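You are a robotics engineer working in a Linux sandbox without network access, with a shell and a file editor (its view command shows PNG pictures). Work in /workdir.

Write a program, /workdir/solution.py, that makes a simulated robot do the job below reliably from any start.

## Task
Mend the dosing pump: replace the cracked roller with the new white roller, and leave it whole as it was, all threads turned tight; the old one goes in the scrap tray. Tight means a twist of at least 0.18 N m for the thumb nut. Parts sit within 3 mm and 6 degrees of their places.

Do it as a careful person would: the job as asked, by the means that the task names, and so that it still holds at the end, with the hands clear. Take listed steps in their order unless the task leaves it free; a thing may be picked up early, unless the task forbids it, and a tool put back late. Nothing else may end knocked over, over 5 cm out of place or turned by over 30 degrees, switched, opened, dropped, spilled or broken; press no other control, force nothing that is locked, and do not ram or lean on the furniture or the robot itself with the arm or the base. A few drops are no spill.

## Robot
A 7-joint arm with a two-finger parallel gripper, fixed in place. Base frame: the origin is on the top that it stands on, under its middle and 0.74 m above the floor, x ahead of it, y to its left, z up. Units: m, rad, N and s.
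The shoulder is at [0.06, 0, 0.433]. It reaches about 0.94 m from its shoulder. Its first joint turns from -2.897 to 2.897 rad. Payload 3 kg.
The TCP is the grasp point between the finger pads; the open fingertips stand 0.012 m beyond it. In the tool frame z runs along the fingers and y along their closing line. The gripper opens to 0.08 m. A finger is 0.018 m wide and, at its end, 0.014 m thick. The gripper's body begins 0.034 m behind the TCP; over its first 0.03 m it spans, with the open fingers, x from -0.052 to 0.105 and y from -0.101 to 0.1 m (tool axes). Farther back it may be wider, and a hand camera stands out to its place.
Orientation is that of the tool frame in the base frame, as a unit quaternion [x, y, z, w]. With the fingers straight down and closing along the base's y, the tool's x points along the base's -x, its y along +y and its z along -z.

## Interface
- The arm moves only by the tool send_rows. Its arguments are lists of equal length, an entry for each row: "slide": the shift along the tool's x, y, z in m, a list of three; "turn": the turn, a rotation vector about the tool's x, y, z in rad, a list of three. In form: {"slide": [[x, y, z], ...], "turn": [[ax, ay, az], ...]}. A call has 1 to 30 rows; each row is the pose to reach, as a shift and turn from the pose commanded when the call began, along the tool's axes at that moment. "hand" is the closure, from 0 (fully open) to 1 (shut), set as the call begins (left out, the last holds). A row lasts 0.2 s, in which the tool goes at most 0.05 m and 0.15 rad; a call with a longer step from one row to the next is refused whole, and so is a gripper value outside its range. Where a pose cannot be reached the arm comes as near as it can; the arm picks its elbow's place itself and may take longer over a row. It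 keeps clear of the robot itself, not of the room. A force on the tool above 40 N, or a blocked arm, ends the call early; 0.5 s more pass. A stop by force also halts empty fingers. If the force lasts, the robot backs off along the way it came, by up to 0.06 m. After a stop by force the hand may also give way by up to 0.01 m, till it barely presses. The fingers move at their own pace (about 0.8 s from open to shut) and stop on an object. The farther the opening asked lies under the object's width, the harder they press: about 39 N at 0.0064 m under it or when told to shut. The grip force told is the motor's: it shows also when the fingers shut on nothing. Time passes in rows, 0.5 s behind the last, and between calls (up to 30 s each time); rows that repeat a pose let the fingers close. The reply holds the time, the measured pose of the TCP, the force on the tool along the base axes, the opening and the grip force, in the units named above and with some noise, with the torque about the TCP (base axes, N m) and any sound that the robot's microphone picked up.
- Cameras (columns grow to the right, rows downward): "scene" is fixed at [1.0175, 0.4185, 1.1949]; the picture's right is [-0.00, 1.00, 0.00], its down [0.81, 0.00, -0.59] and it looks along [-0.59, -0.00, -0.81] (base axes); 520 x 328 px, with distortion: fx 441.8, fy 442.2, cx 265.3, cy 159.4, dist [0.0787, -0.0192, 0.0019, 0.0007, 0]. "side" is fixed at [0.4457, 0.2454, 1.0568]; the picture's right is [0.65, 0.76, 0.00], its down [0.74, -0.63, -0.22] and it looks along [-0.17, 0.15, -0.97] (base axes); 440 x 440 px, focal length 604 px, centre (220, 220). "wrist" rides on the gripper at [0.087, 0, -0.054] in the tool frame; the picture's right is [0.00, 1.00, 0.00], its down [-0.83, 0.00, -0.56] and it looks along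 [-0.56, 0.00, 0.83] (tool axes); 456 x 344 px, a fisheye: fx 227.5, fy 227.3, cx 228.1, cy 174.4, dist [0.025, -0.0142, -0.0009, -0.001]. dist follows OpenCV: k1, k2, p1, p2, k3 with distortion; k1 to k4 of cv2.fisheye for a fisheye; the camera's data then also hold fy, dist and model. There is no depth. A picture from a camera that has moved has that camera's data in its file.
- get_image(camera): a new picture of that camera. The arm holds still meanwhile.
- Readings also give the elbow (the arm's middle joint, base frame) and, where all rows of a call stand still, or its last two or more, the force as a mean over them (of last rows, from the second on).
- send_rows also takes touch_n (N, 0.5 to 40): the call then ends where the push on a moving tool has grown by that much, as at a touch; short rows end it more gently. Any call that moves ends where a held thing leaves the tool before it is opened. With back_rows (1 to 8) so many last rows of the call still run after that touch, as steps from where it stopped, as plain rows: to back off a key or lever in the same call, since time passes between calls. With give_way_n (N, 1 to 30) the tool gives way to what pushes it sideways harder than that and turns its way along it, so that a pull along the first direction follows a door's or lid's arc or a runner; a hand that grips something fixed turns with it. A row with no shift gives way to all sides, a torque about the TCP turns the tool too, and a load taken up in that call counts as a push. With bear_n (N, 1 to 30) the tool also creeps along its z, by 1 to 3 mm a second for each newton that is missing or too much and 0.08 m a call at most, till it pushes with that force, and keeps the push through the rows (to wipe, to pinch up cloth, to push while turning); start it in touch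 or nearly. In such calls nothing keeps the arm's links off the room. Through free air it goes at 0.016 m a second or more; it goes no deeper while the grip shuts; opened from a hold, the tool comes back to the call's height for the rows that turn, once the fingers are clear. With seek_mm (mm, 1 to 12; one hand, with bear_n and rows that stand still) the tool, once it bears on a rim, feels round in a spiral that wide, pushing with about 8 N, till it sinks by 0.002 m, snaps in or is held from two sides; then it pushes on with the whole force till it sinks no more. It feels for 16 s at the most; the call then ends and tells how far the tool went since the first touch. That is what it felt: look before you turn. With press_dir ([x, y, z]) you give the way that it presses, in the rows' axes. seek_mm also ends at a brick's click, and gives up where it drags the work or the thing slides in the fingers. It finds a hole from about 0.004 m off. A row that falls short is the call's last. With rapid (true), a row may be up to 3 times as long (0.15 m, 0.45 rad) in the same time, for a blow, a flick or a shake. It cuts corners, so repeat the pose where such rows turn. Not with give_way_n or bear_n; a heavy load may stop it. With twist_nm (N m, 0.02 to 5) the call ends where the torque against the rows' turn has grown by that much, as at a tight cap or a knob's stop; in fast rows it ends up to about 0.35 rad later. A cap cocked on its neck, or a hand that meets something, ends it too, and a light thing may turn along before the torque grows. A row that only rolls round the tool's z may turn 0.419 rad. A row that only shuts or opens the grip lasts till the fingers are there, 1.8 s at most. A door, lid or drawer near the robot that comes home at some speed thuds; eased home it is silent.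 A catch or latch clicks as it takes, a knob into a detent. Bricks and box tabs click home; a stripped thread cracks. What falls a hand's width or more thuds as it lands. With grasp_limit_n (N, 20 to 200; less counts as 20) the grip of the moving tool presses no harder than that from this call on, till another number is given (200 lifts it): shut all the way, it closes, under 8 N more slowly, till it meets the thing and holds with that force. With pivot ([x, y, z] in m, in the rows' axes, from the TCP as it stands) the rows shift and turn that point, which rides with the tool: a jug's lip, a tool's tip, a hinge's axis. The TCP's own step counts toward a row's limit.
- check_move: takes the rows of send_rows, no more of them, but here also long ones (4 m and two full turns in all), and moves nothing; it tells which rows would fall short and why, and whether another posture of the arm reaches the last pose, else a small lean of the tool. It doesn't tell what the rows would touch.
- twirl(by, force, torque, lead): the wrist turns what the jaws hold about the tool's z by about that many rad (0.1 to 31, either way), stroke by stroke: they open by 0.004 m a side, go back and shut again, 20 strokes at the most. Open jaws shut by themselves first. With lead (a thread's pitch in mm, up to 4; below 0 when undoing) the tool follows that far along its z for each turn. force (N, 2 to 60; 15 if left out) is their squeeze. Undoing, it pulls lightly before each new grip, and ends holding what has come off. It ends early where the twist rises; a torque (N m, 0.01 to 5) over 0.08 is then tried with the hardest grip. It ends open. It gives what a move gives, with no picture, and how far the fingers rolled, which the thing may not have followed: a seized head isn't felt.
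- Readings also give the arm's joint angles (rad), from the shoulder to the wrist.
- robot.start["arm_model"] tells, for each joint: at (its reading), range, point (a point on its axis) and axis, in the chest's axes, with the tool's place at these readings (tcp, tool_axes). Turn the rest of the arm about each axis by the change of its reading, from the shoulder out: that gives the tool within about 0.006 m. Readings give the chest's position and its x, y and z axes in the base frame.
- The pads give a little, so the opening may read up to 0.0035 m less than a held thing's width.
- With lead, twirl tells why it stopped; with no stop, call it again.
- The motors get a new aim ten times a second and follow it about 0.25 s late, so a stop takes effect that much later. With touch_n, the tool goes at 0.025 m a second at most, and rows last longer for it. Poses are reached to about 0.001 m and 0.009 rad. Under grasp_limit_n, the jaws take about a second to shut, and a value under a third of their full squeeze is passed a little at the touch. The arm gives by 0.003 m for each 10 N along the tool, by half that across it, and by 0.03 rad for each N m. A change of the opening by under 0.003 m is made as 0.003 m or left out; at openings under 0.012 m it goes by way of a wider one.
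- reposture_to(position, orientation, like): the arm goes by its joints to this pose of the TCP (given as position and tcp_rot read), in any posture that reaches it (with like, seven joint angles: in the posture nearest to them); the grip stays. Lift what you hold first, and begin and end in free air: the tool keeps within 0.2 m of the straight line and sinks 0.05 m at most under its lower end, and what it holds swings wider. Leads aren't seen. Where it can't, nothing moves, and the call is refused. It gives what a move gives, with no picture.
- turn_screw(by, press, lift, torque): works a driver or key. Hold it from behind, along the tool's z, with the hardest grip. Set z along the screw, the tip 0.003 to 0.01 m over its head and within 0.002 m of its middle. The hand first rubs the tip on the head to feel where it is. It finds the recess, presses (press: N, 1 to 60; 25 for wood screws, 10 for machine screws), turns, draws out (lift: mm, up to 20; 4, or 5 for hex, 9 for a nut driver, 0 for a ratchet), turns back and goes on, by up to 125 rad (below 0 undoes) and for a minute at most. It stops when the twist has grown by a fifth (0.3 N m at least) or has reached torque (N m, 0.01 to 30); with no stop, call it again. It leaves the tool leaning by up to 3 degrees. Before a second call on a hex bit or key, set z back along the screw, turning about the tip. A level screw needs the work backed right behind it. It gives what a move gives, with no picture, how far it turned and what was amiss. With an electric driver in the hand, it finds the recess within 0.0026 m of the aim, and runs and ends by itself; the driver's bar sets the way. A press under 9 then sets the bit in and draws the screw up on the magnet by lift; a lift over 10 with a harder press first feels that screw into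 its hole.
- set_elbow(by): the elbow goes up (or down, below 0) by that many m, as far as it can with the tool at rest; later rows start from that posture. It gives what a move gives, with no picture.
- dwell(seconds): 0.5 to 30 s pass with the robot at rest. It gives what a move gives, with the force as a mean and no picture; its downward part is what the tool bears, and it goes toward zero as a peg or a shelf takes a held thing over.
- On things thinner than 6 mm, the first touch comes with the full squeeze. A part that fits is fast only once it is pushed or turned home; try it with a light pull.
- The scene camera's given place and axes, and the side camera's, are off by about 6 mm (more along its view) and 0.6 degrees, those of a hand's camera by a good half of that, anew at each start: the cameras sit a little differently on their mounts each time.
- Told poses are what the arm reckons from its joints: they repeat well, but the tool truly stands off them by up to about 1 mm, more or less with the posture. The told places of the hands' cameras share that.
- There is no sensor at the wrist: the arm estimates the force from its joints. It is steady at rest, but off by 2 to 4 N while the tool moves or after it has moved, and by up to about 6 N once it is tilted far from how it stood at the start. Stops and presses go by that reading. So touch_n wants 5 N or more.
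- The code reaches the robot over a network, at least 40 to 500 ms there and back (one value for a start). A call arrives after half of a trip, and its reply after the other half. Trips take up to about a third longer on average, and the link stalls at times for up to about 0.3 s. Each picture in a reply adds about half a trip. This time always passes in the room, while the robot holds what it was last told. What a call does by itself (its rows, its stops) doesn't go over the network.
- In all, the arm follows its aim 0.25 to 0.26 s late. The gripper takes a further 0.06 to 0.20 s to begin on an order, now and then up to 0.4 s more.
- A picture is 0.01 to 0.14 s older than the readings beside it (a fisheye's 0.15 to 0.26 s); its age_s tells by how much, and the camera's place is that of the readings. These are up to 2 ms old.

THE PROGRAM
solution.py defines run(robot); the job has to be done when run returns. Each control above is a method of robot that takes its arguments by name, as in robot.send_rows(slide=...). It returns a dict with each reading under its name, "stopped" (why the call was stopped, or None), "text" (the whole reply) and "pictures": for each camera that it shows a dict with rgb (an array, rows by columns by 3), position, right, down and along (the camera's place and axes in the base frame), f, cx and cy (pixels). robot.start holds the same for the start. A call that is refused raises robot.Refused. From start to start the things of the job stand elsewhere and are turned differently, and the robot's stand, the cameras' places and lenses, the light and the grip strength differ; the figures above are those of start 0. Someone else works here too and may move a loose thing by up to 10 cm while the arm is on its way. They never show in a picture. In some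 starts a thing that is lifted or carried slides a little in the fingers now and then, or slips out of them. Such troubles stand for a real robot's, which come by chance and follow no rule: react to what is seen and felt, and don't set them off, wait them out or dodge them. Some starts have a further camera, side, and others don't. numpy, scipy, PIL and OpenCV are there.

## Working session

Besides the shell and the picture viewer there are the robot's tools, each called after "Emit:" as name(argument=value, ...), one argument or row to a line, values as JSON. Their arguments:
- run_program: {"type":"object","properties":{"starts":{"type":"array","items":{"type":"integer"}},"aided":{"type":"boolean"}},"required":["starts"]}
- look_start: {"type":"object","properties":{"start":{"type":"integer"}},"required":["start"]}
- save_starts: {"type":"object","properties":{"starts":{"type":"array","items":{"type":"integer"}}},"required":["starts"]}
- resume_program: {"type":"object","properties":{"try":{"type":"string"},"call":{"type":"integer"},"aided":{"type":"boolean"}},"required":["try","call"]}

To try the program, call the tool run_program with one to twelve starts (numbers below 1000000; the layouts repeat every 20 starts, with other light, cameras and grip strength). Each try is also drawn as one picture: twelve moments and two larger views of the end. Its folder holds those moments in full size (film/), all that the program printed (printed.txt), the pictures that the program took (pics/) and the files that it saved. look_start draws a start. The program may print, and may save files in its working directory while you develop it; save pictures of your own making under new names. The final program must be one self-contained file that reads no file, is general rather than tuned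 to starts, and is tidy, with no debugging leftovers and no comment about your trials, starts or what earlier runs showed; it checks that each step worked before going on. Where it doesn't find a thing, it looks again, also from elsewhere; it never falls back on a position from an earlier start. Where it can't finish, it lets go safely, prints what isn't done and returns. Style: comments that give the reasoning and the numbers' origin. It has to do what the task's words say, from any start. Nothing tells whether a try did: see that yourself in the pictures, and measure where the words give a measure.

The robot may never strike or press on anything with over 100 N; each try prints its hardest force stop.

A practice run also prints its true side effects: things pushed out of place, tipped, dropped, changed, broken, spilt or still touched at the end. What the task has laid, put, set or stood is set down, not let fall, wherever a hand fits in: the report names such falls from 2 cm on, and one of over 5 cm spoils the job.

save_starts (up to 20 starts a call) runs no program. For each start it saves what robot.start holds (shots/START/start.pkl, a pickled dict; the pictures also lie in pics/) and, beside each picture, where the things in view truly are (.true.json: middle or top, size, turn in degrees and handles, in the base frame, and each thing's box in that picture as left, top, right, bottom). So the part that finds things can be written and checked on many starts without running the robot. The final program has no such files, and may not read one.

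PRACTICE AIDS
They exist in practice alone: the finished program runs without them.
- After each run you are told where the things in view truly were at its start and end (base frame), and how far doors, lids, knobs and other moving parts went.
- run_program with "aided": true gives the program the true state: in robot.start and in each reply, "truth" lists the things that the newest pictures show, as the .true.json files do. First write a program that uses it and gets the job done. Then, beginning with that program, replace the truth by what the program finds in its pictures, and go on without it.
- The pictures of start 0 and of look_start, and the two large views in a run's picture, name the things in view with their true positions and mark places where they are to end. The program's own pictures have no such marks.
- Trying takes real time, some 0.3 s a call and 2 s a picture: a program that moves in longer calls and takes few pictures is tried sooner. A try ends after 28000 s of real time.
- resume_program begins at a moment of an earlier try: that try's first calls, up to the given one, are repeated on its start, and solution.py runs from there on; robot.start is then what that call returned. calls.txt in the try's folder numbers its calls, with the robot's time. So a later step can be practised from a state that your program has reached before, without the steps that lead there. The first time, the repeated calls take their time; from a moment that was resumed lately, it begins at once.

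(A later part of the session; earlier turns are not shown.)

View /workdir/v/m.png

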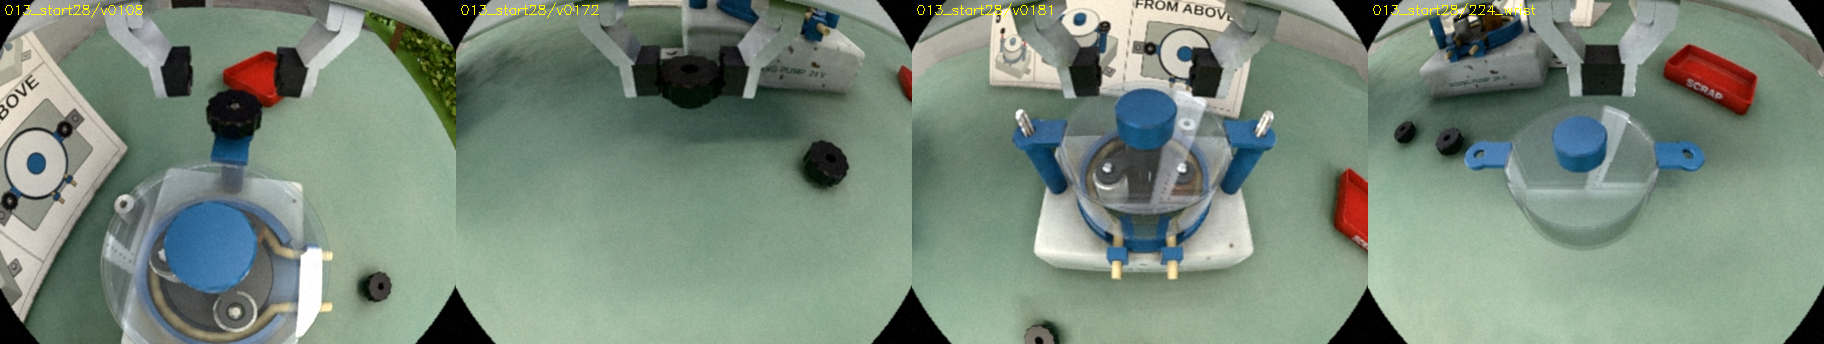

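```bash
cd /workdir && wc -l src/* && cat src/00_head.py src/10_geometry.py src/20_parts.py
```

```text
    8 src/00_head.py
  152 src/10_geometry.py
   94 src/20_parts.py
  254 src/30_vision.py
  118 src/40_arm.py
  428 src/50_job.py
 1054 total
"""Mends the dosing pump: swaps its cracked roller for the new white one.

The pump is found in the pictures, and the wrist camera is calibrated on it. The thumb nuts, the
cover and the roller spider come off and are set down on bare table; the cracked roller goes into
the scrap tray; the new roller, the spider, the cover and the nuts go on, and each nut is turned
until its twist is felt. Every loose thing is looked at afresh just before it is handled, and again
in the fingers before it is fitted.
"""
from collections import namedtuple
from functools import cached_property

import cv2
import numpy as np
from scipy.spatial.transform import Rotation

MM = 0.001
UP = np.array([0.0, 0.0, 1.0])


# ------------------------------------------------------------------ geometry

class Pose:
    """A rigid frame. Calling it maps points out of the frame, local() maps them into it."""

    def __init__(self, p=(0, 0, 0), R=np.eye(3)):
        self.p, self.R = np.array(p, float), np.array(R, float)

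    def __call__(self, points):
        return np.asarray(points) @ self.R.T + self.p

    def __mul__(self, other):
        return Pose(self(other.p), self.R @ other.R)

    def local(self, points):
        return (np.asarray(points) - self.p) @ self.R

    def inv(self):
        return Pose(-self.p @ self.R, self.R.T)

    def nudged(self, step):
        """Moved by a shift and a rotation vector (six numbers) in its own axes."""
        return self * Pose(step[:3], Rotation.from_rotvec(step[3:]).as_matrix())

    def step_to(self, other):
        """The six numbers that nudge this frame into the other."""
        return np.r_[self.local(other.p), Rotation.from_matrix(self.R.T @ other.R).as_rotvec()]

    def shifted(self, by):
        return Pose(self.p + by, self.R)

    def at_height(self, z):
        return Pose([*self.p[:2], z], self.R)

    @property
    def yaw(self):
        """Taken from the y axis, which stays level on a tool that leans."""
        return np.arctan2(-self.R[0, 1], self.R[1, 1])


def turned(axis, angle):
    return Pose(R=Rotation.from_euler(axis, angle).as_matrix())


def wrapped(angle, period=2 * np.pi):
    return (angle + period / 2) % period - period / 2


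def table_grid(middle, half, step):
    steps = np.arange(-half, half + step / 2, step)
    return np.stack(np.meshgrid(middle[0] + steps, middle[1] + steps, [0.0]), -1).reshape(-1, 3)


# Everything is modelled by upright cylinders and boxes. tone is the colour class (None: it only
# hides what is behind it); edges names the outlines worth measuring: top, sides and bottom.
Solid = namedtuple("Solid", "frame half round tone edges")
Body = namedtuple("Body", "solids pose")


def box(hx, hy, z0, z1, tone=None, edges="", at=(0, 0), yaw=0.0):
    """Half sizes, heights and place in mm."""
    frame = Pose(MM * np.array([*at, (z0 + z1) / 2])) * turned("z", yaw)
    return Solid(frame, MM * np.array([hx, hy, (z1 - z0) / 2]), False, tone, edges)


def cylinder(radius, z0, z1, tone=None, edges="", at=(0, 0)):
    return box(radius, radius, z0, z1, tone, edges, at)._replace(round=True)


def cast(eye, rays, body, shrink=0.0):
    """For each ray from the eye: at which multiple of it the body is met, and which solid."""
    depth, which = np.full(len(rays), np.inf), np.full(len(rays), -1)
    for i, solid in enumerate(body.solids):
        frame, half = body.pose * solid.frame, np.maximum(solid.half - shrink, 0)
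        o, d = frame.local(eye), (rays @ frame.R).T + 1e-12
        near, far = 0.0, depth
        if solid.round:
            a, b = d[0] ** 2 + d[1] ** 2, o[0] * d[0] + o[1] * d[1]
            root = np.sqrt(np.maximum(b * b - a * (o[0] ** 2 + o[1] ** 2 - half[0] ** 2), 0))
            near, far = np.maximum((-b - root) / a, near), np.minimum((root - b) / a, far)
        for k in (2,) if solid.round else (0, 1, 2):
            t0, t1 = (-half[k] - o[k]) / d[k], (half[k] - o[k]) / d[k]
            near, far = np.maximum(near, np.minimum(t0, t1)), np.minimum(far, np.maximum(t0, t1))
        hit = near < far
        depth[hit], which[hit] = near[hit], i
    return depth, which


def clearance(points, bodies):
    """Each point's distance from the nearest of the bodies, negative inside one."""
    least = np.full(len(points), np.inf)
    for body in bodies:
        for solid in body.solids:
            x, y, z = np.abs((body.pose * solid.frame).local(points)).T
            hx, hy, hz = solid.half
            out = np.array([np.hypot(x, y) - hx, z - hz] if solid.round else [x - hx, y - hy, z - hz])
            gap = np.linalg.norm(np.maximum(out, 0), axis=0) + np.minimum(out.max(0), 0)
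            least = np.minimum(least, gap)
    return least


def corners(solids):
    signs = np.array([(x, y, z) for x in (-1, 1) for y in (-1, 1) for z in (-1, 1)])
    return np.vstack([solid.frame(signs * solid.half) for solid in solids])


def skin(solids, spacing=7 * MM):
    """Points all over the solids' surfaces."""
    points = []
    for solid in solids:
        grid = np.meshgrid(*[np.linspace(-1, 1, int(2 * half / spacing) + 2) for half in solid.half])
        cube = np.stack(grid, -1).reshape(-1, 3)
        cube = cube[np.abs(cube).max(1) == 1]
        if solid.round:
            cube[:, :2] *= (np.abs(cube[:, :2]).max(1) / (np.hypot(*cube[:, :2].T) + 1e-12))[:, None]
        points.append(solid.frame(cube * solid.half))
    return np.vstack(points)


def outline(body, eye):
    """Points on the body's edges as seen from the eye, and the edges' directions, in its frame."""
    points, tangents = [], []
    angle = np.linspace(0, 2 * np.pi, 40, endpoint=False)
    ring = np.c_[np.cos(angle), np.sin(angle), 0 * angle]
    line = np.linspace(-0.8, 0.8, 14)[:, None]
    for solid in body.solids:
        runs = []
        for z in [z for z, name in ((UP, "t"), (-UP, "b")) if name in solid.edges]:
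            if solid.round:
                runs.append((ring + z, np.cross(UP, ring)))
            else:
                runs += [(o + z + line * np.cross(UP, o), np.cross(UP, o)) for o in ring[::10]]
        if "s" in solid.edges:  # where the lines of sight graze a cylinder
            x, y, _ = (body.pose * solid.frame).local(eye)
            spread = np.arccos(min(solid.half[0] / np.hypot(x, y), 1))
            runs += [([np.cos(a), np.sin(a), 0] + line * UP, UP)
                     for a in np.arctan2(y, x) + np.array([-spread, spread])]
        for run, tangent in runs:
            points.append(solid.frame(run * solid.half))
            tangents.append(np.broadcast_to(tangent, run.shape) @ solid.frame.R.T)
    return np.vstack(points), np.vstack(tangents)


# ------------------------------------------------------------------ the things of the job
# Sizes are those of this make of pump, in mm. The pump's frame lies on the table under the shaft,
# x along the studs and y away from the tube clamps. A loose thing's frame is the middle of its foot.

STUDS = [(-66, 0), (66, 0)]
PIN_ANGLES = np.radians([90, 210, 330])
PINS = [(24 * np.cos(a), 24 * np.sin(a)) for a in PIN_ANGLES]

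HOUSING = [
    box(77.7, 54.7, 0, 47.7, "white", "t"),  # up to its rounded edge
    box(75, 52, 47, 51, "white"),
    box(101, 14, 0, 8),  # the lugs that bolt it down
    cylinder(49.7, 51.2, 55, "blue", "b"),
    cylinder(48, 55, 68.2, "blue", "t"),
    cylinder(40.9, 55, 68.3, None, "t"),  # the well that the rollers run in
    cylinder(3, 60, 100),  # shaft
    *[cylinder(3, 60, 94, at=pin) for pin in PINS],
    *[cylinder(7.6, 51.2, 106.7, "blue", "tsb", stud) for stud in STUDS],
    *[cylinder(3, 106.7, 125, at=stud) for stud in STUDS],
    *[box(5.8, 4, 50, 68.2, "blue", "t", (x, -54.1)) for x in (-16, 16)],
    *[box(3.5, 15, 60, 67, at=(x, -54)) for x in (-16, 16)],  # tube ends
]

# tone: the colour to look for; mark: the height (m) of the patch that shows it; period: the turn
# after which it looks the same (0: round); top, width: of what the fingers take hold of, in m.
Kind = namedtuple("Kind", "solids tone mark period top width", defaults=(0, 0))

NUT = Kind([
    cylinder(13.3, 6.5, 16, "black", "tsb"),
    cylinder(7, 0, 6.5, "black"),
    cylinder(3.5, 15, 16.1),
], "black", 0.012, 0, 0.016, 0.027)
COVER = Kind([
    cylinder(14.7, 43.2, 58, "blue", "tsb"),  # knob
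    cylinder(47.3, 0, 42.2),  # clear
    *[cylinder(10.1, 37.8, 42, "blue", "tb", stud) for stud in STUDS],
    *[cylinder(4, 41, 42.1, None, "t", stud) for stud in STUDS],
    *[box(10, 10.1, 37.8, 42, "blue", at=(x, 0)) for x in (-56, 56)],
], "blue", 0.052, np.pi, 0.058, 0.030)
SPIDER = Kind([
    cylinder(10.8, 0, 18, "black", "tsb"),
    cylinder(4, 17, 18.1, None, "t"),
    *[cylinder(7.7, 0, 5.2, "black", "tb", pin) for pin in PINS],
    *[cylinder(4, 4, 5.3, None, "t", pin) for pin in PINS],
    *[box(6, 3.5, 0, 5.2, "black", at=0.6 * np.array(pin), yaw=a) for pin, a in zip(PINS, PIN_ANGLES)],
], "black", 0.007, 2 * np.pi / 3, 0.0205, 0.022)
NEW_ROLLER, OLD_ROLLER = (Kind([
    cylinder(10, 0, 26, tone, "tsb"),
    cylinder(4, -0.1, 26.1, None, "tb"),
], tone, 0.013, 0, 0.026, 0.020) for tone in ("white", "brown"))
TRAY = Kind([
    box(55, 45, 0, 4, "red"),
    *[box(2, 45, 0, 22, "red", "t", (x, 0)) for x in (-53, 53)],
    *[box(55, 2, 0, 22, "red", "t", (0, y)) for y in (-43, 43)],
], "red", 0.011, np.pi)

# The leaflet is an A3 card that leans back by 28 degrees from its foot line, on a prop like it.
LEANING = turned("x", np.radians(90 - 28))
LEAFLET = [solid._replace(frame=LEANING * solid.frame)
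           for solid in (box(210, 149, -2, 0, "white", "t", (0, 149)), box(210, 100, -150, -2, at=(0, 100)))]

NUT_SEATS = [Pose(MM * np.array([*stud, 111])) for stud in STUDS]
COVER_SEAT = Pose([0, 0, 0.069])
SPIDER_SEAT = Pose([0, 0, 0.086])
ROLLER_SEATS = [Pose(MM * np.array([*pin, 60])) for pin in PINS]


def placed(kind, seat):
    return [solid._replace(frame=seat * solid.frame) for solid in kind.solids]


SHUT_PUMP = Kind(HOUSING + placed(COVER, COVER_SEAT) + placed(NUT, NUT_SEATS[0]) + placed(NUT, NUT_SEATS[1]),
                 "blue", 0.121, np.pi)

STAND = Body([box(172, 172, 0, 100, at=(10, 35)), cylinder(40, 100, 1000, at=(-115, 165))], Pose())  # with mast
CAMERA_AND_WRIST = [  # in the tool frame
    box(14.5, 12, -12, 12)._replace(frame=Pose([0.092, 0, -0.066]) * turned("y", -0.59)),
    box(32, 8, -98, -72, at=(52, 0)),
    cylinder(45, -220, -107),
]


def hand_solids(opening):
    """The fingers and the gripper's body, in the tool frame."""
    pad = opening / 2 / MM
    return [
        *[box(9, 7, -8, 10.5, at=(0, side * (pad + 7))) for side in (-1, 1)],
        *[box(11, 14, -36, -8, at=(0, side * (pad + 18))) for side in (-1, 1)],
        box(19, 101, -60, -34),
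        box(23, 101, -107, -60),
        box(16, 16, -80, -44, at=(-36, 0)),
    ]
```

```bash
cd /workdir && cat src/30_vision.py
```

```text
# ------------------------------------------------------------------ seeing

def ramp(value, low, high):
    return np.clip((value - low) / (high - low), 0, 1)


class View:
    """One picture with its camera. known lists the bodies that may hide what is looked for."""

    def __init__(self, picture, mount=Pose(), known=()):
        self.rgb = np.asarray(picture["rgb"], np.float32)
        self.size = np.array(self.rgb.shape[1::-1])
        axes = np.array([picture["right"], picture["down"], picture["along"]]).T
        self.told = Pose(picture["position"], Rotation.from_matrix(axes).as_matrix())
        self.camera = self.told * mount
        self.focal = np.array([picture["f"], picture.get("fy", picture["f"])])
        self.centre = np.array([picture["cx"], picture["cy"]])
        self.dist = np.array(picture.get("dist", np.zeros(5)), float)
        self.fisheye = picture.get("model") == "fisheye"
        self.known = list(known)

    def learn(self, body):
        self.known.append(body)
        vars(self).pop("unexplained", None)

    def project(self, points, camera=None):
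        q, k = (camera or self.camera).local(points), self.dist
        off_axis = np.hypot(q[..., 0], q[..., 1]) + 1e-12
        angle = np.arctan2(off_axis, q[..., 2])
        if self.fisheye:
            radius = angle * np.polyval([*k[3::-1], 1], np.minimum(angle, 1.4) ** 2)
        else:  # the tangential terms stay under a pixel, and these cameras only give first guesses
            flat = np.tan(np.minimum(angle, 1.0))
            radius = flat * np.polyval([k[1], k[0], 1], flat ** 2)
        return q[..., :2] * (radius / off_axis)[..., None] * self.focal + self.centre

    def rays(self, pixels):
        flat = ((np.reshape(pixels, (-1, 1, 2)) - self.centre) / self.focal).astype(float)
        undistort = cv2.fisheye.undistortPoints if self.fisheye else cv2.undistortPoints
        flat = undistort(flat, np.eye(3), self.dist)[:, 0]
        return np.c_[flat, np.ones(len(flat))] @ self.camera.R.T

    def on_plane(self, pixels, height):
        rays = self.rays(pixels)
        return self.camera.p + rays * (height - self.camera.p[2]) / np.minimum(rays[:, 2:], -1e-3)

    def shows(self, pixels, border=0):
        inside = ((pixels >= border) & (pixels <= self.size - 1 - border)).all(-1)
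        # The fisheye's image circle ends a little beyond 1 rad off its axis.
        return inside & (np.linalg.norm((pixels - self.centre) / self.focal, axis=-1) < 1.0)

    def depth_of(self, bodies, rays, shrink):
        return np.min([np.full(len(rays), np.inf)]
                      + [cast(self.camera.p, rays, body, shrink)[0] for body in bodies], axis=0)

    @cached_property
    def tones(self):
        """How well each pixel fits each colour class, 0 to 1. Colours are taken as log ratios to
        the green table top, which cancels exposure, colour cast and most of a shadow."""
        smooth = np.log(cv2.GaussianBlur(self.rgb, (0, 0), 0.7) + 4)
        r, g, b = smooth.transpose(2, 0, 1)
        green = (g - (r + b) / 2 > 0.1) & (np.abs(b - r) < 0.45) & (g - b < 0.4) & (g > np.log(45))
        table = np.median(smooth[green], 0) if green.mean() > 0.03 else np.log([115, 135, 117])
        r, g, b = (smooth - table).transpose(2, 0, 1)
        brightest = np.maximum(np.maximum(r, g), b)
        lit = ramp(brightest, -1.9, -1.5)  # darker pixels have no hue to speak of
        blue = ramp(b - r, 0.3, 0.55) * lit
        red = ramp(r + b - 2 * g, 0.45, 0.7) * ramp(r - g, 0.4, 0.55) * lit
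        brown = ramp(g - b, 0.35, 0.6) * ramp(r - g, 0.25, 0.4) * (1 - red) * lit
        grey = (1 - blue) * (1 - red) * (1 - brown)
        black = ramp(2 * np.clip(r - g, -0.1, 0.1) - brightest, 0.5, 0.8) * grey
        sheen = 0  # gloss makes the table paler, but gradually, whereas a white thing has an edge
        for _ in range(4):
            bare = (np.abs(r - g - sheen) < 0.06).astype(float)
            sheen = cv2.blur(bare * (r - g), (41, 41)) / (cv2.blur(bare, (41, 41)) + 0.03)
        white = ramp(r - g - sheen, 0.05, 0.11) * ramp(brightest, -1.1, -0.7) * grey
        tones = dict(blue=blue, red=red, brown=brown, black=black, white=white)
        return dict(tones, table=np.maximum(1 - sum(tones.values()), 0))

    @cached_property
    def unexplained(self):
        """The pixels that show none of the known bodies, reckoned at half the resolution."""
        pixels = np.dstack(np.meshgrid(*[np.arange(0.5, n, 2) for n in self.size]))
        bare = np.isinf(self.depth_of(self.known, self.rays(pixels), -3 * MM)).reshape(pixels.shape[:2])
        return np.kron(bare & self.shows(pixels), np.ones((2, 2), bool))[:self.size[1], :self.size[0]]

    def sample(self, image, pixels):
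        at = np.clip(np.round(pixels), 0, self.size - 1).astype(int)
        return image[at[..., 1], at[..., 0]]


def share(views, tone, points):
    """For each row of points: how much of it the views show in that tone, 0.5 if they don't show it."""
    fitting, count = 0.05, 0.1
    for view in views:
        pixels = view.project(points)
        seen = view.shows(pixels) & view.sample(view.unexplained, pixels)
        fitting, count = fitting + (seen * view.sample(view.tones[tone], pixels)).sum(-1), count + seen.sum(-1)
    return fitting / count


class Patch:
    """The part of a picture round a thing's supposed place, to compare drawings of it with."""

    def __init__(self, view, kind, pose):
        self.view, self.kind = view, kind
        extent = view.project(pose(corners([solid for solid in kind.solids if solid.tone])))
        low, high = extent.min(0), extent.max(0)
        margin = 0.2 * (high - low).max() + 3
        step = max(1, round(np.sqrt(np.prod(high - low + 2 * margin) / 3000)))
        grid = np.dstack(np.meshgrid(*[np.arange(int(a - margin), b + margin, step) for a, b in zip(low, high)]))
        self.shape, pixels = grid.shape[:2], grid.reshape(-1, 2)
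        self.rays = view.rays(pixels)
        self.screen = np.where(view.shows(pixels), view.depth_of(view.known, self.rays, -1.5 * MM), 0)
        self.tones = {solid.tone: view.sample(view.tones[solid.tone], pixels) for solid in kind.solids if solid.tone}

    def likeness(self, pose):
        """0 to 1: the thing's colours are where they should be, and end where it does."""
        depth, which = cast(self.view.camera.p, self.rays, Body(self.kind.solids, pose))
        seen, drawn = depth <= self.screen, which >= 0
        drawn_tone = np.array([solid.tone or "" for solid in self.kind.solids] + [""])[which]
        shares = [(values[seen & (drawn_tone == tone)].sum() + 0.1) / ((seen & (drawn_tone == tone)).sum() + 1)
                  for tone, values in self.tones.items()]
        toned = drawn_tone != ""
        away = cv2.distanceTransform((~toned).reshape(self.shape).astype(np.uint8), cv2.DIST_L2, 3).ravel()
        rim = ramp(away, 0.8, 2.5) * (away < 4) * (seen & ~drawn)  # the nearest pixels are blurred
        spill = (self.tones[self.kind.tone] @ rim + 0.5) / (rim.sum() + 1)
        in_sight = min(1, (seen & toned).sum() / (0.6 * toned.sum() + 1))
        return np.prod(shares) ** (1 / len(shares)) * (1 - spill) * in_sight

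    def climb(self, pose):
        """Slides and turns the drawing on the table till it matches best."""
        reach = np.abs(corners(self.kind.solids)[:, :2]).max()
        best = self.likeness(pose)
        for step in reach / np.array([5, 10, 20, 40]):
            moves = [Pose(sign * step * axis) for axis in np.eye(3)[:2] for sign in (-1, 1)]
            moves += [turned("z", sign * step / reach) for sign in (-1, 1) if self.kind.period]
            for _ in range(5):
                tries = [Pose(pose.p + move.p, move.R @ pose.R) for move in moves]
                scores = [self.likeness(other) for other in tries]
                if max(scores) <= best:
                    break
                best, pose = max(scores), tries[int(np.argmax(scores))]
        return best, pose


def blob_guesses(view, kind):
    """For each blob of the kind's colour and of a likely size, the poses that it might stand for."""
    mask = (view.tones[kind.tone] > 0.5) & view.unexplained
    mask = cv2.morphologyEx(mask.astype(np.uint8), cv2.MORPH_OPEN, np.ones((3, 3)))
    _, _, stats, middles = cv2.connectedComponentsWithStats(mask, connectivity=4)
    for area, middle in zip(stats[1:, cv2.CC_STAT_AREA], middles[1:]):
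        place = Pose(view.on_plane(middle, kind.mark)[0]).at_height(0)
        frame = np.ptp(view.project(place(corners(kind.solids))), axis=0).prod()
        if 0.006 * frame < area < 2 * frame:
            yield [place * turned("z", yaw) for yaw in np.arange(0, kind.period or 0.1, np.radians(15))]


def matches(view, kind):
    """Where on the table a thing of this kind may stand: (likeness, pose), the best first."""
    found = []
    for guesses in blob_guesses(view, kind):
        if np.linalg.norm(guesses[0].p) < 1.2:  # beyond that it is nothing the arm could meet
            patch = Patch(view, kind, guesses[0])
            score, pose = max(((patch.likeness(guess), guess) for guess in guesses), key=lambda pair: pair[0])
            found.append((score, pose))
    found.sort(key=lambda pair: -pair[0])
    found = [Patch(view, kind, pose).climb(pose) for score, pose in found[:4] if score > 0.1]
    return sorted(found, key=lambda pair: -pair[0])


def find_leaflet(views, near):
    """Tries all places round a point for white paper with bare table before it and on both sides."""
    t = np.linspace(0, 1, 8)[:, None]
    foot = np.array([-0.19, 0, 0]) + t * [0.38, 0, 0]
    marks = [("white", LEANING(foot + [0, 0.01, 0])), ("table", foot - [0, 0.012, 0])]
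    marks += [(tone, LEANING([side * x, 0.01, 0] + t * [0, 0.08, 0]))
              for tone, x in (("table", 0.225), ("white", 0.2)) for side in (-1, 1)]
    best, pose = 0.2, None
    for yaw in np.radians(np.arange(0, 360, 3)):
        places = table_grid(near, 0.45, 0.01)
        scores = np.ones(len(places))
        for tone, points in marks:
            scores = scores * share(views, tone, places[:, None] + turned("z", yaw)(points))
            places, scores = places[scores > best], scores[scores > best]
        if len(places):
            best, pose = scores.max(), Pose(places[scores.argmax()]) * turned("z", yaw)
    return pose and fit_pose(views, Body(LEAFLET, pose), ON_TABLE, (8, 6, 4, 3))[0]


Edges = namedtuple("Edges", "points pixels normals weights")


def find_edges(view, body, reach):
    """Looks across each visible edge of the body, reach pixels each way, for the step in colour."""
    points, tangents = outline(body, view.camera.p)
    pixels = view.project(body.pose(points))
    rays = body.pose(points) - view.camera.p
    seen = (view.shows(pixels, 6) & (view.depth_of([body], rays, 0.2 * MM) > 1)
            & (view.depth_of(view.known, rays, -1 * MM) > 1))
    along = view.project(body.pose(points + 1e-4 * tangents)) - pixels
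    along /= np.linalg.norm(along, axis=1, keepdims=True) + 1e-12
    normals = along[:, ::-1] * (1, -1)
    steps = np.arange(-reach - 1, reach + 1.01, 0.25)
    lines = pixels[:, None] + steps[:, None] * normals[:, None]
    colours = np.mean([cv2.remap(view.rgb, (lines + k * along[:, None]).astype(np.float32), None, cv2.INTER_CUBIC)
                       for k in (-1, 0, 1)], axis=0)
    slope = np.linalg.norm(colours[:, 6:] - colours[:, :-6], axis=2)
    left, mid, right, steps = slope[:, :-2], slope[:, 1:-1], slope[:, 2:], steps[4:-4]
    peaks = mid * (mid >= left) * (mid > right) * np.exp(-0.5 * (steps / reach) ** 2)
    at = np.arange(len(points)), peaks.argmax(1)
    bend = np.minimum(left[at] - 2 * mid[at] + right[at], -1e-6)
    offsets = steps[at[1]] + 0.125 * (left[at] - right[at]) / bend  # the peak of a parabola
    seen &= peaks[at] > 8  # the grain makes smaller steps
    return Edges(points[seen], (pixels + offsets[:, None] * normals)[seen], normals[seen],
                 np.minimum(mid[at] / 40, 1)[seen])


def fit(views, solids, unpack, spread, reaches):
    """Finds the numbers x, each expected within its spread of 0, that lay the solids' edges on those
    in the pictures. unpack(x) gives the body's pose and the cameras'. Also returns the share of
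    edges that then agree."""
    def misses(x):
        pose, cameras = unpack(x)
        return np.concatenate([((view.project(pose(e.points), camera) - e.pixels) * e.normals).sum(1)
                               for view, camera, e in zip(views, cameras, edges)])

    spread = np.asarray(spread) + 1e-9
    x = np.zeros(len(spread))
    for reach in reaches:
        pose, cameras = unpack(x)
        for view, camera in zip(views, cameras):
            view.camera = camera
        edges = [find_edges(view, Body(solids, pose), reach) for view in views]
        miss = misses(x)
        slopes = np.array([misses(x + step) - miss for step in 1e-5 * np.eye(len(x))]).T / 1e-5
        change = np.zeros(len(x))
        for _ in range(4):  # reweighted least squares: edges of other things count for little
            weights = np.concatenate([e.weights for e in edges]) / (1 + (4 * (miss + slopes @ change) / reach) ** 2)
            change = -np.linalg.solve(slopes.T * weights @ slopes + np.diag(spread ** -2),
                                      slopes.T @ (weights * miss) + x / spread ** 2)
        x = x + change
    return x, (np.abs(misses(x)) < 0.8).sum() / (len(miss) + 10)


ON_TABLE = [0.005, 0.005, 0, 0, 0, 0.1]  # the spread for a thing that may only slide and turn


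def fit_pose(views, body, spread, reaches=(4, 3, 2, 2, 1.5)):
    cameras = [view.camera for view in views]
    x, agreement = fit(views, body.solids, lambda x: (body.pose.nudged(x), cameras), spread, reaches)
    return body.pose.nudged(x), agreement
```

```bash
cd /workdir && cat src/40_arm.py; cat dev/build.sh dev/wrap.py dev/log.sh
```

```text
# ------------------------------------------------------------------ moving

class Trouble(Exception):
    """The job can't go on."""


class Slipped(Exception):
    """What the fingers were to hold isn't in them."""


def downward(point, heading, lean=0.0):
    """The tool pointing down; its camera trails the heading, and a lean above 0 raises the camera."""
    return Pose(point) * turned("z", heading) * turned("y", np.pi + lean)


class Arm:
    """Moves by poses in the base frame. Rows count from the pose last commanded, so that is tracked."""
    WIDEST = 0.08

    def __init__(self, robot):
        self.robot = robot
        self.read(robot.start)
        self.aim = self.tool
        self.shut = False
        model = robot.start["arm_model"]
        self.shoulder = np.add(robot.start["chest position"], model["point"][0])
        self.roll_range = np.array(model["range"][-1])

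    def read(self, reply):
        self.tool = Pose(reply["position"], Rotation.from_quat(reply["tcp_rot"]).as_matrix())
        self.force, self.torque = np.array(reply["ft_force"]), np.array(reply["torque"])
        self.opening = reply["grip_width"]

    def headings(self, point):
        """The range of headings that the wrist allows there: its angle is bearing less heading."""
        x, y, _ = point - self.shoulder
        return np.arctan2(y, x) - self.roll_range[::-1] + [0.25, -0.25]

    def heading(self, pose):
        middle = self.headings(pose.p).mean()
        return middle + wrapped(pose.yaw - middle)

    def way(self, start, goals, step=0.04, roll=0.14):
        """Rows through the goals that turn the way round which the wrist can go."""
        rows = []
        for goal in goals:
            swing = self.heading(goal) - self.heading(start)
            rest = Rotation.from_matrix((turned("z", swing).R @ start.R).T @ goal.R).as_rotvec()
            count = int(max(np.linalg.norm(goal.p - start.p) / step, (abs(swing) + np.linalg.norm(rest)) / roll)) + 1
            rows += [Pose(start.p + k * (goal.p - start.p),
                          turned("z", k * swing).R @ start.R @ Rotation.from_rotvec(k * rest).as_matrix())
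                     for k in np.arange(1, count + 1) / count]
            start = goal
        return rows

    def rows(self, poses):
        steps = np.array([self.aim.step_to(pose) for pose in poses])
        return dict(slide=steps[:, :3].tolist(), turn=steps[:, 3:].tolist())

    def reaches(self, *goals):
        return not self.robot.check_move(**self.rows(self.way(self.aim, goals, 0.3, 1.0))).get("would fall short")

    def send(self, poses, **options):
        """Runs the rows; tells whether they all ran."""
        for first in range(0, len(poses), 20):  # a call's turn has to stay under half a circle
            batch = poses[first:first + 20]
            reply = self.robot.send_rows(**self.rows(batch), **options)
            self.read(reply)
            if "out of reach" in reply["text"] or "bear_n" in options:
                self.aim = self.tool
                return False
            if reply["stopped"]:  # the command then stays on the rows' line, as far as the tool got
                self.aim = min(self.way(self.aim, [self.aim, *batch], 0.2 * MM, 0.005),
                               key=lambda pose: np.linalg.norm(pose.step_to(self.tool) * [1, 1, 1, 0.05, 0.05, 0.05]))
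                return False
            self.aim = batch[-1]
        return True

    def move(self, *goals, step=0.04):
        """Through free air."""
        done = self.send(self.way(self.aim, goals, step))
        self.check_hold()
        if not done:
            raise Trouble("the arm was stopped on its way")
        # Nothing pushes on the tool, so it stands at the command: this wears off errors in tracking it.
        self.aim = self.aim.nudged(0.25 * self.aim.step_to(self.tool))

    def check_hold(self):
        if self.shut and self.opening < 0.008:
            raise Slipped

    def feel(self, rise, step=2 * MM, force=6):
        """Straight up or down, ending at a touch; tells whether it went all the way."""
        done = self.send(self.way(self.aim, [self.aim.shifted(rise * UP)], step), touch_n=force)
        self.check_hold()
        return done

    def home_in(self, goal):
        """The joints stick by about half a millimetre, but alike on each way down from above."""
        for _ in range(3):
            miss = goal.p - self.tool.p
            if np.hypot(*miss[:2]) < 0.3 * MM and np.linalg.norm(self.tool.step_to(goal)[3:]) < 0.008:
                break
            aim = Pose(self.aim.p + miss, goal.R)
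            self.send(self.way(self.aim, [aim.shifted(6 * MM * UP)] * 2 + [aim], 4 * MM))

    def open(self, width):
        self.shut = False
        self.send([self.aim], hand=1 - width / self.WIDEST)

    def grip(self, force=200):
        self.shut = True
        self.send([self.aim], hand=1.0, grasp_limit_n=force)

    def rest(self, seconds=0.6):
        self.read(self.robot.dwell(seconds=seconds))
#!/bin/bash
cd /workdir; cat src/*.py > solution.py; [ "$1" = final ] || cat dev/wrap.py >> solution.py; python -m py_compile solution.py && wc -l solution.py


# ---- development wrapper (not part of the final program)
import pickle, traceback, sys, time
np.set_printoptions(precision=2, suppress=True, linewidth=200)
_run = run
class _Spy:
    def __init__(s, robot):
        s._r, s.start, s.Refused, s.n, s.log = robot, robot.start, robot.Refused, 0, open('log.txt', 'w')
    def __getattr__(s, name):
        def call(**kw):
            rep = getattr(s._r, name)(**kw); s.n += 1; s.last = rep
            st = '>'.join(f.name for f in traceback.extract_stack()[:-1] if f.name not in ('<module>', 'run', 'mend', 'main', 'send', '_look', '_run_module_as_main', '_run_code', 'rest', 'exec_module', '_call_with_frames_removed'))
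            skip = ('chest', 'elbow', 'joint', 't:', 'position', 'tcp_rot', 'ft_force', 'torque:', 'grip_width', 'grasp_force', 'mean')
            txt = ' | '.join(l for l in rep['text'].split('\n') if not l.startswith(skip))
            o = {k: (round(v, 3) if isinstance(v, float) else v) for k, v in kw.items() if k not in ('slide', 'turn')}
            rd = f"t={rep['t']} p={rep['position']} j7={rep['joint angles'][6]} F={rep['ft_force']} T={rep['torque']} w={rep['grip_width']} g={rep['grasp_force']}" if 'position' in rep else ''
            s.log.write(f"{s.n} {st} {name} n={len(kw.get('slide', []))} {o} {rd} {txt[:300]}\n"); s.log.flush()
            if name == 'get_image': s.pic = rep; s.st = st
            return rep
        return call
_look0 = Job.look
def _look(self, at=None):
    v = _look0(self, at); r = self.robot
    pk = lambda q: q and (q.p, q.R)
    pickle.dump(dict(r.pic['pictures']['wrist'], tcp=self.arm.tool.p, R=self.arm.tool.R, w=self.arm.opening, truth=r.pic.get('truth'), mount=pk(self.mount), pump=pk(self.pump), leaflet=pk(self.leaflet),
                     parts=[(p.name, pk(p.pose)) for p in self.parts], at=at and self.parts.index(at), held=self.held and self.parts.index(self.held), hold=pk(self.hold), st=r.st), open(f'v{r.n:04d}.pkl', 'wb'))
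    return v
Job.look = _look
def run(robot):
    spy = _Spy(robot); t0 = time.process_time()
    out = sys.stdout
    class Tee:
        def write(s, x): spy.log.write(x)
        def flush(s): pass
    sys.stdout = Tee(); end = 'returned'
    try: _run(spy)
    except Exception as e: traceback.print_exc(file=sys.stdout); end = repr(e); robot.dwell(seconds=2); robot.get_image(camera='wrist'); robot.get_image(camera='scene')
    finally: sys.stdout = out; spy.log.close()
    print(end, spy.n, 'calls, cpu', round(time.process_time() - t0), '|', open('log.txt').read().strip().split('\n')[-1][:200])
#!/bin/bash
# usage: log.sh rundir...   prints the program's own lines compactly
for d in "$@"; do echo "== $d"; grep -vE "^[0-9]+ |^  File|^     *[~^a-z]|^Traceback" $d/log.txt | sed -E 's/ +/ /g; s/thumb //g' | tr '\n' ';'; echo; done
```

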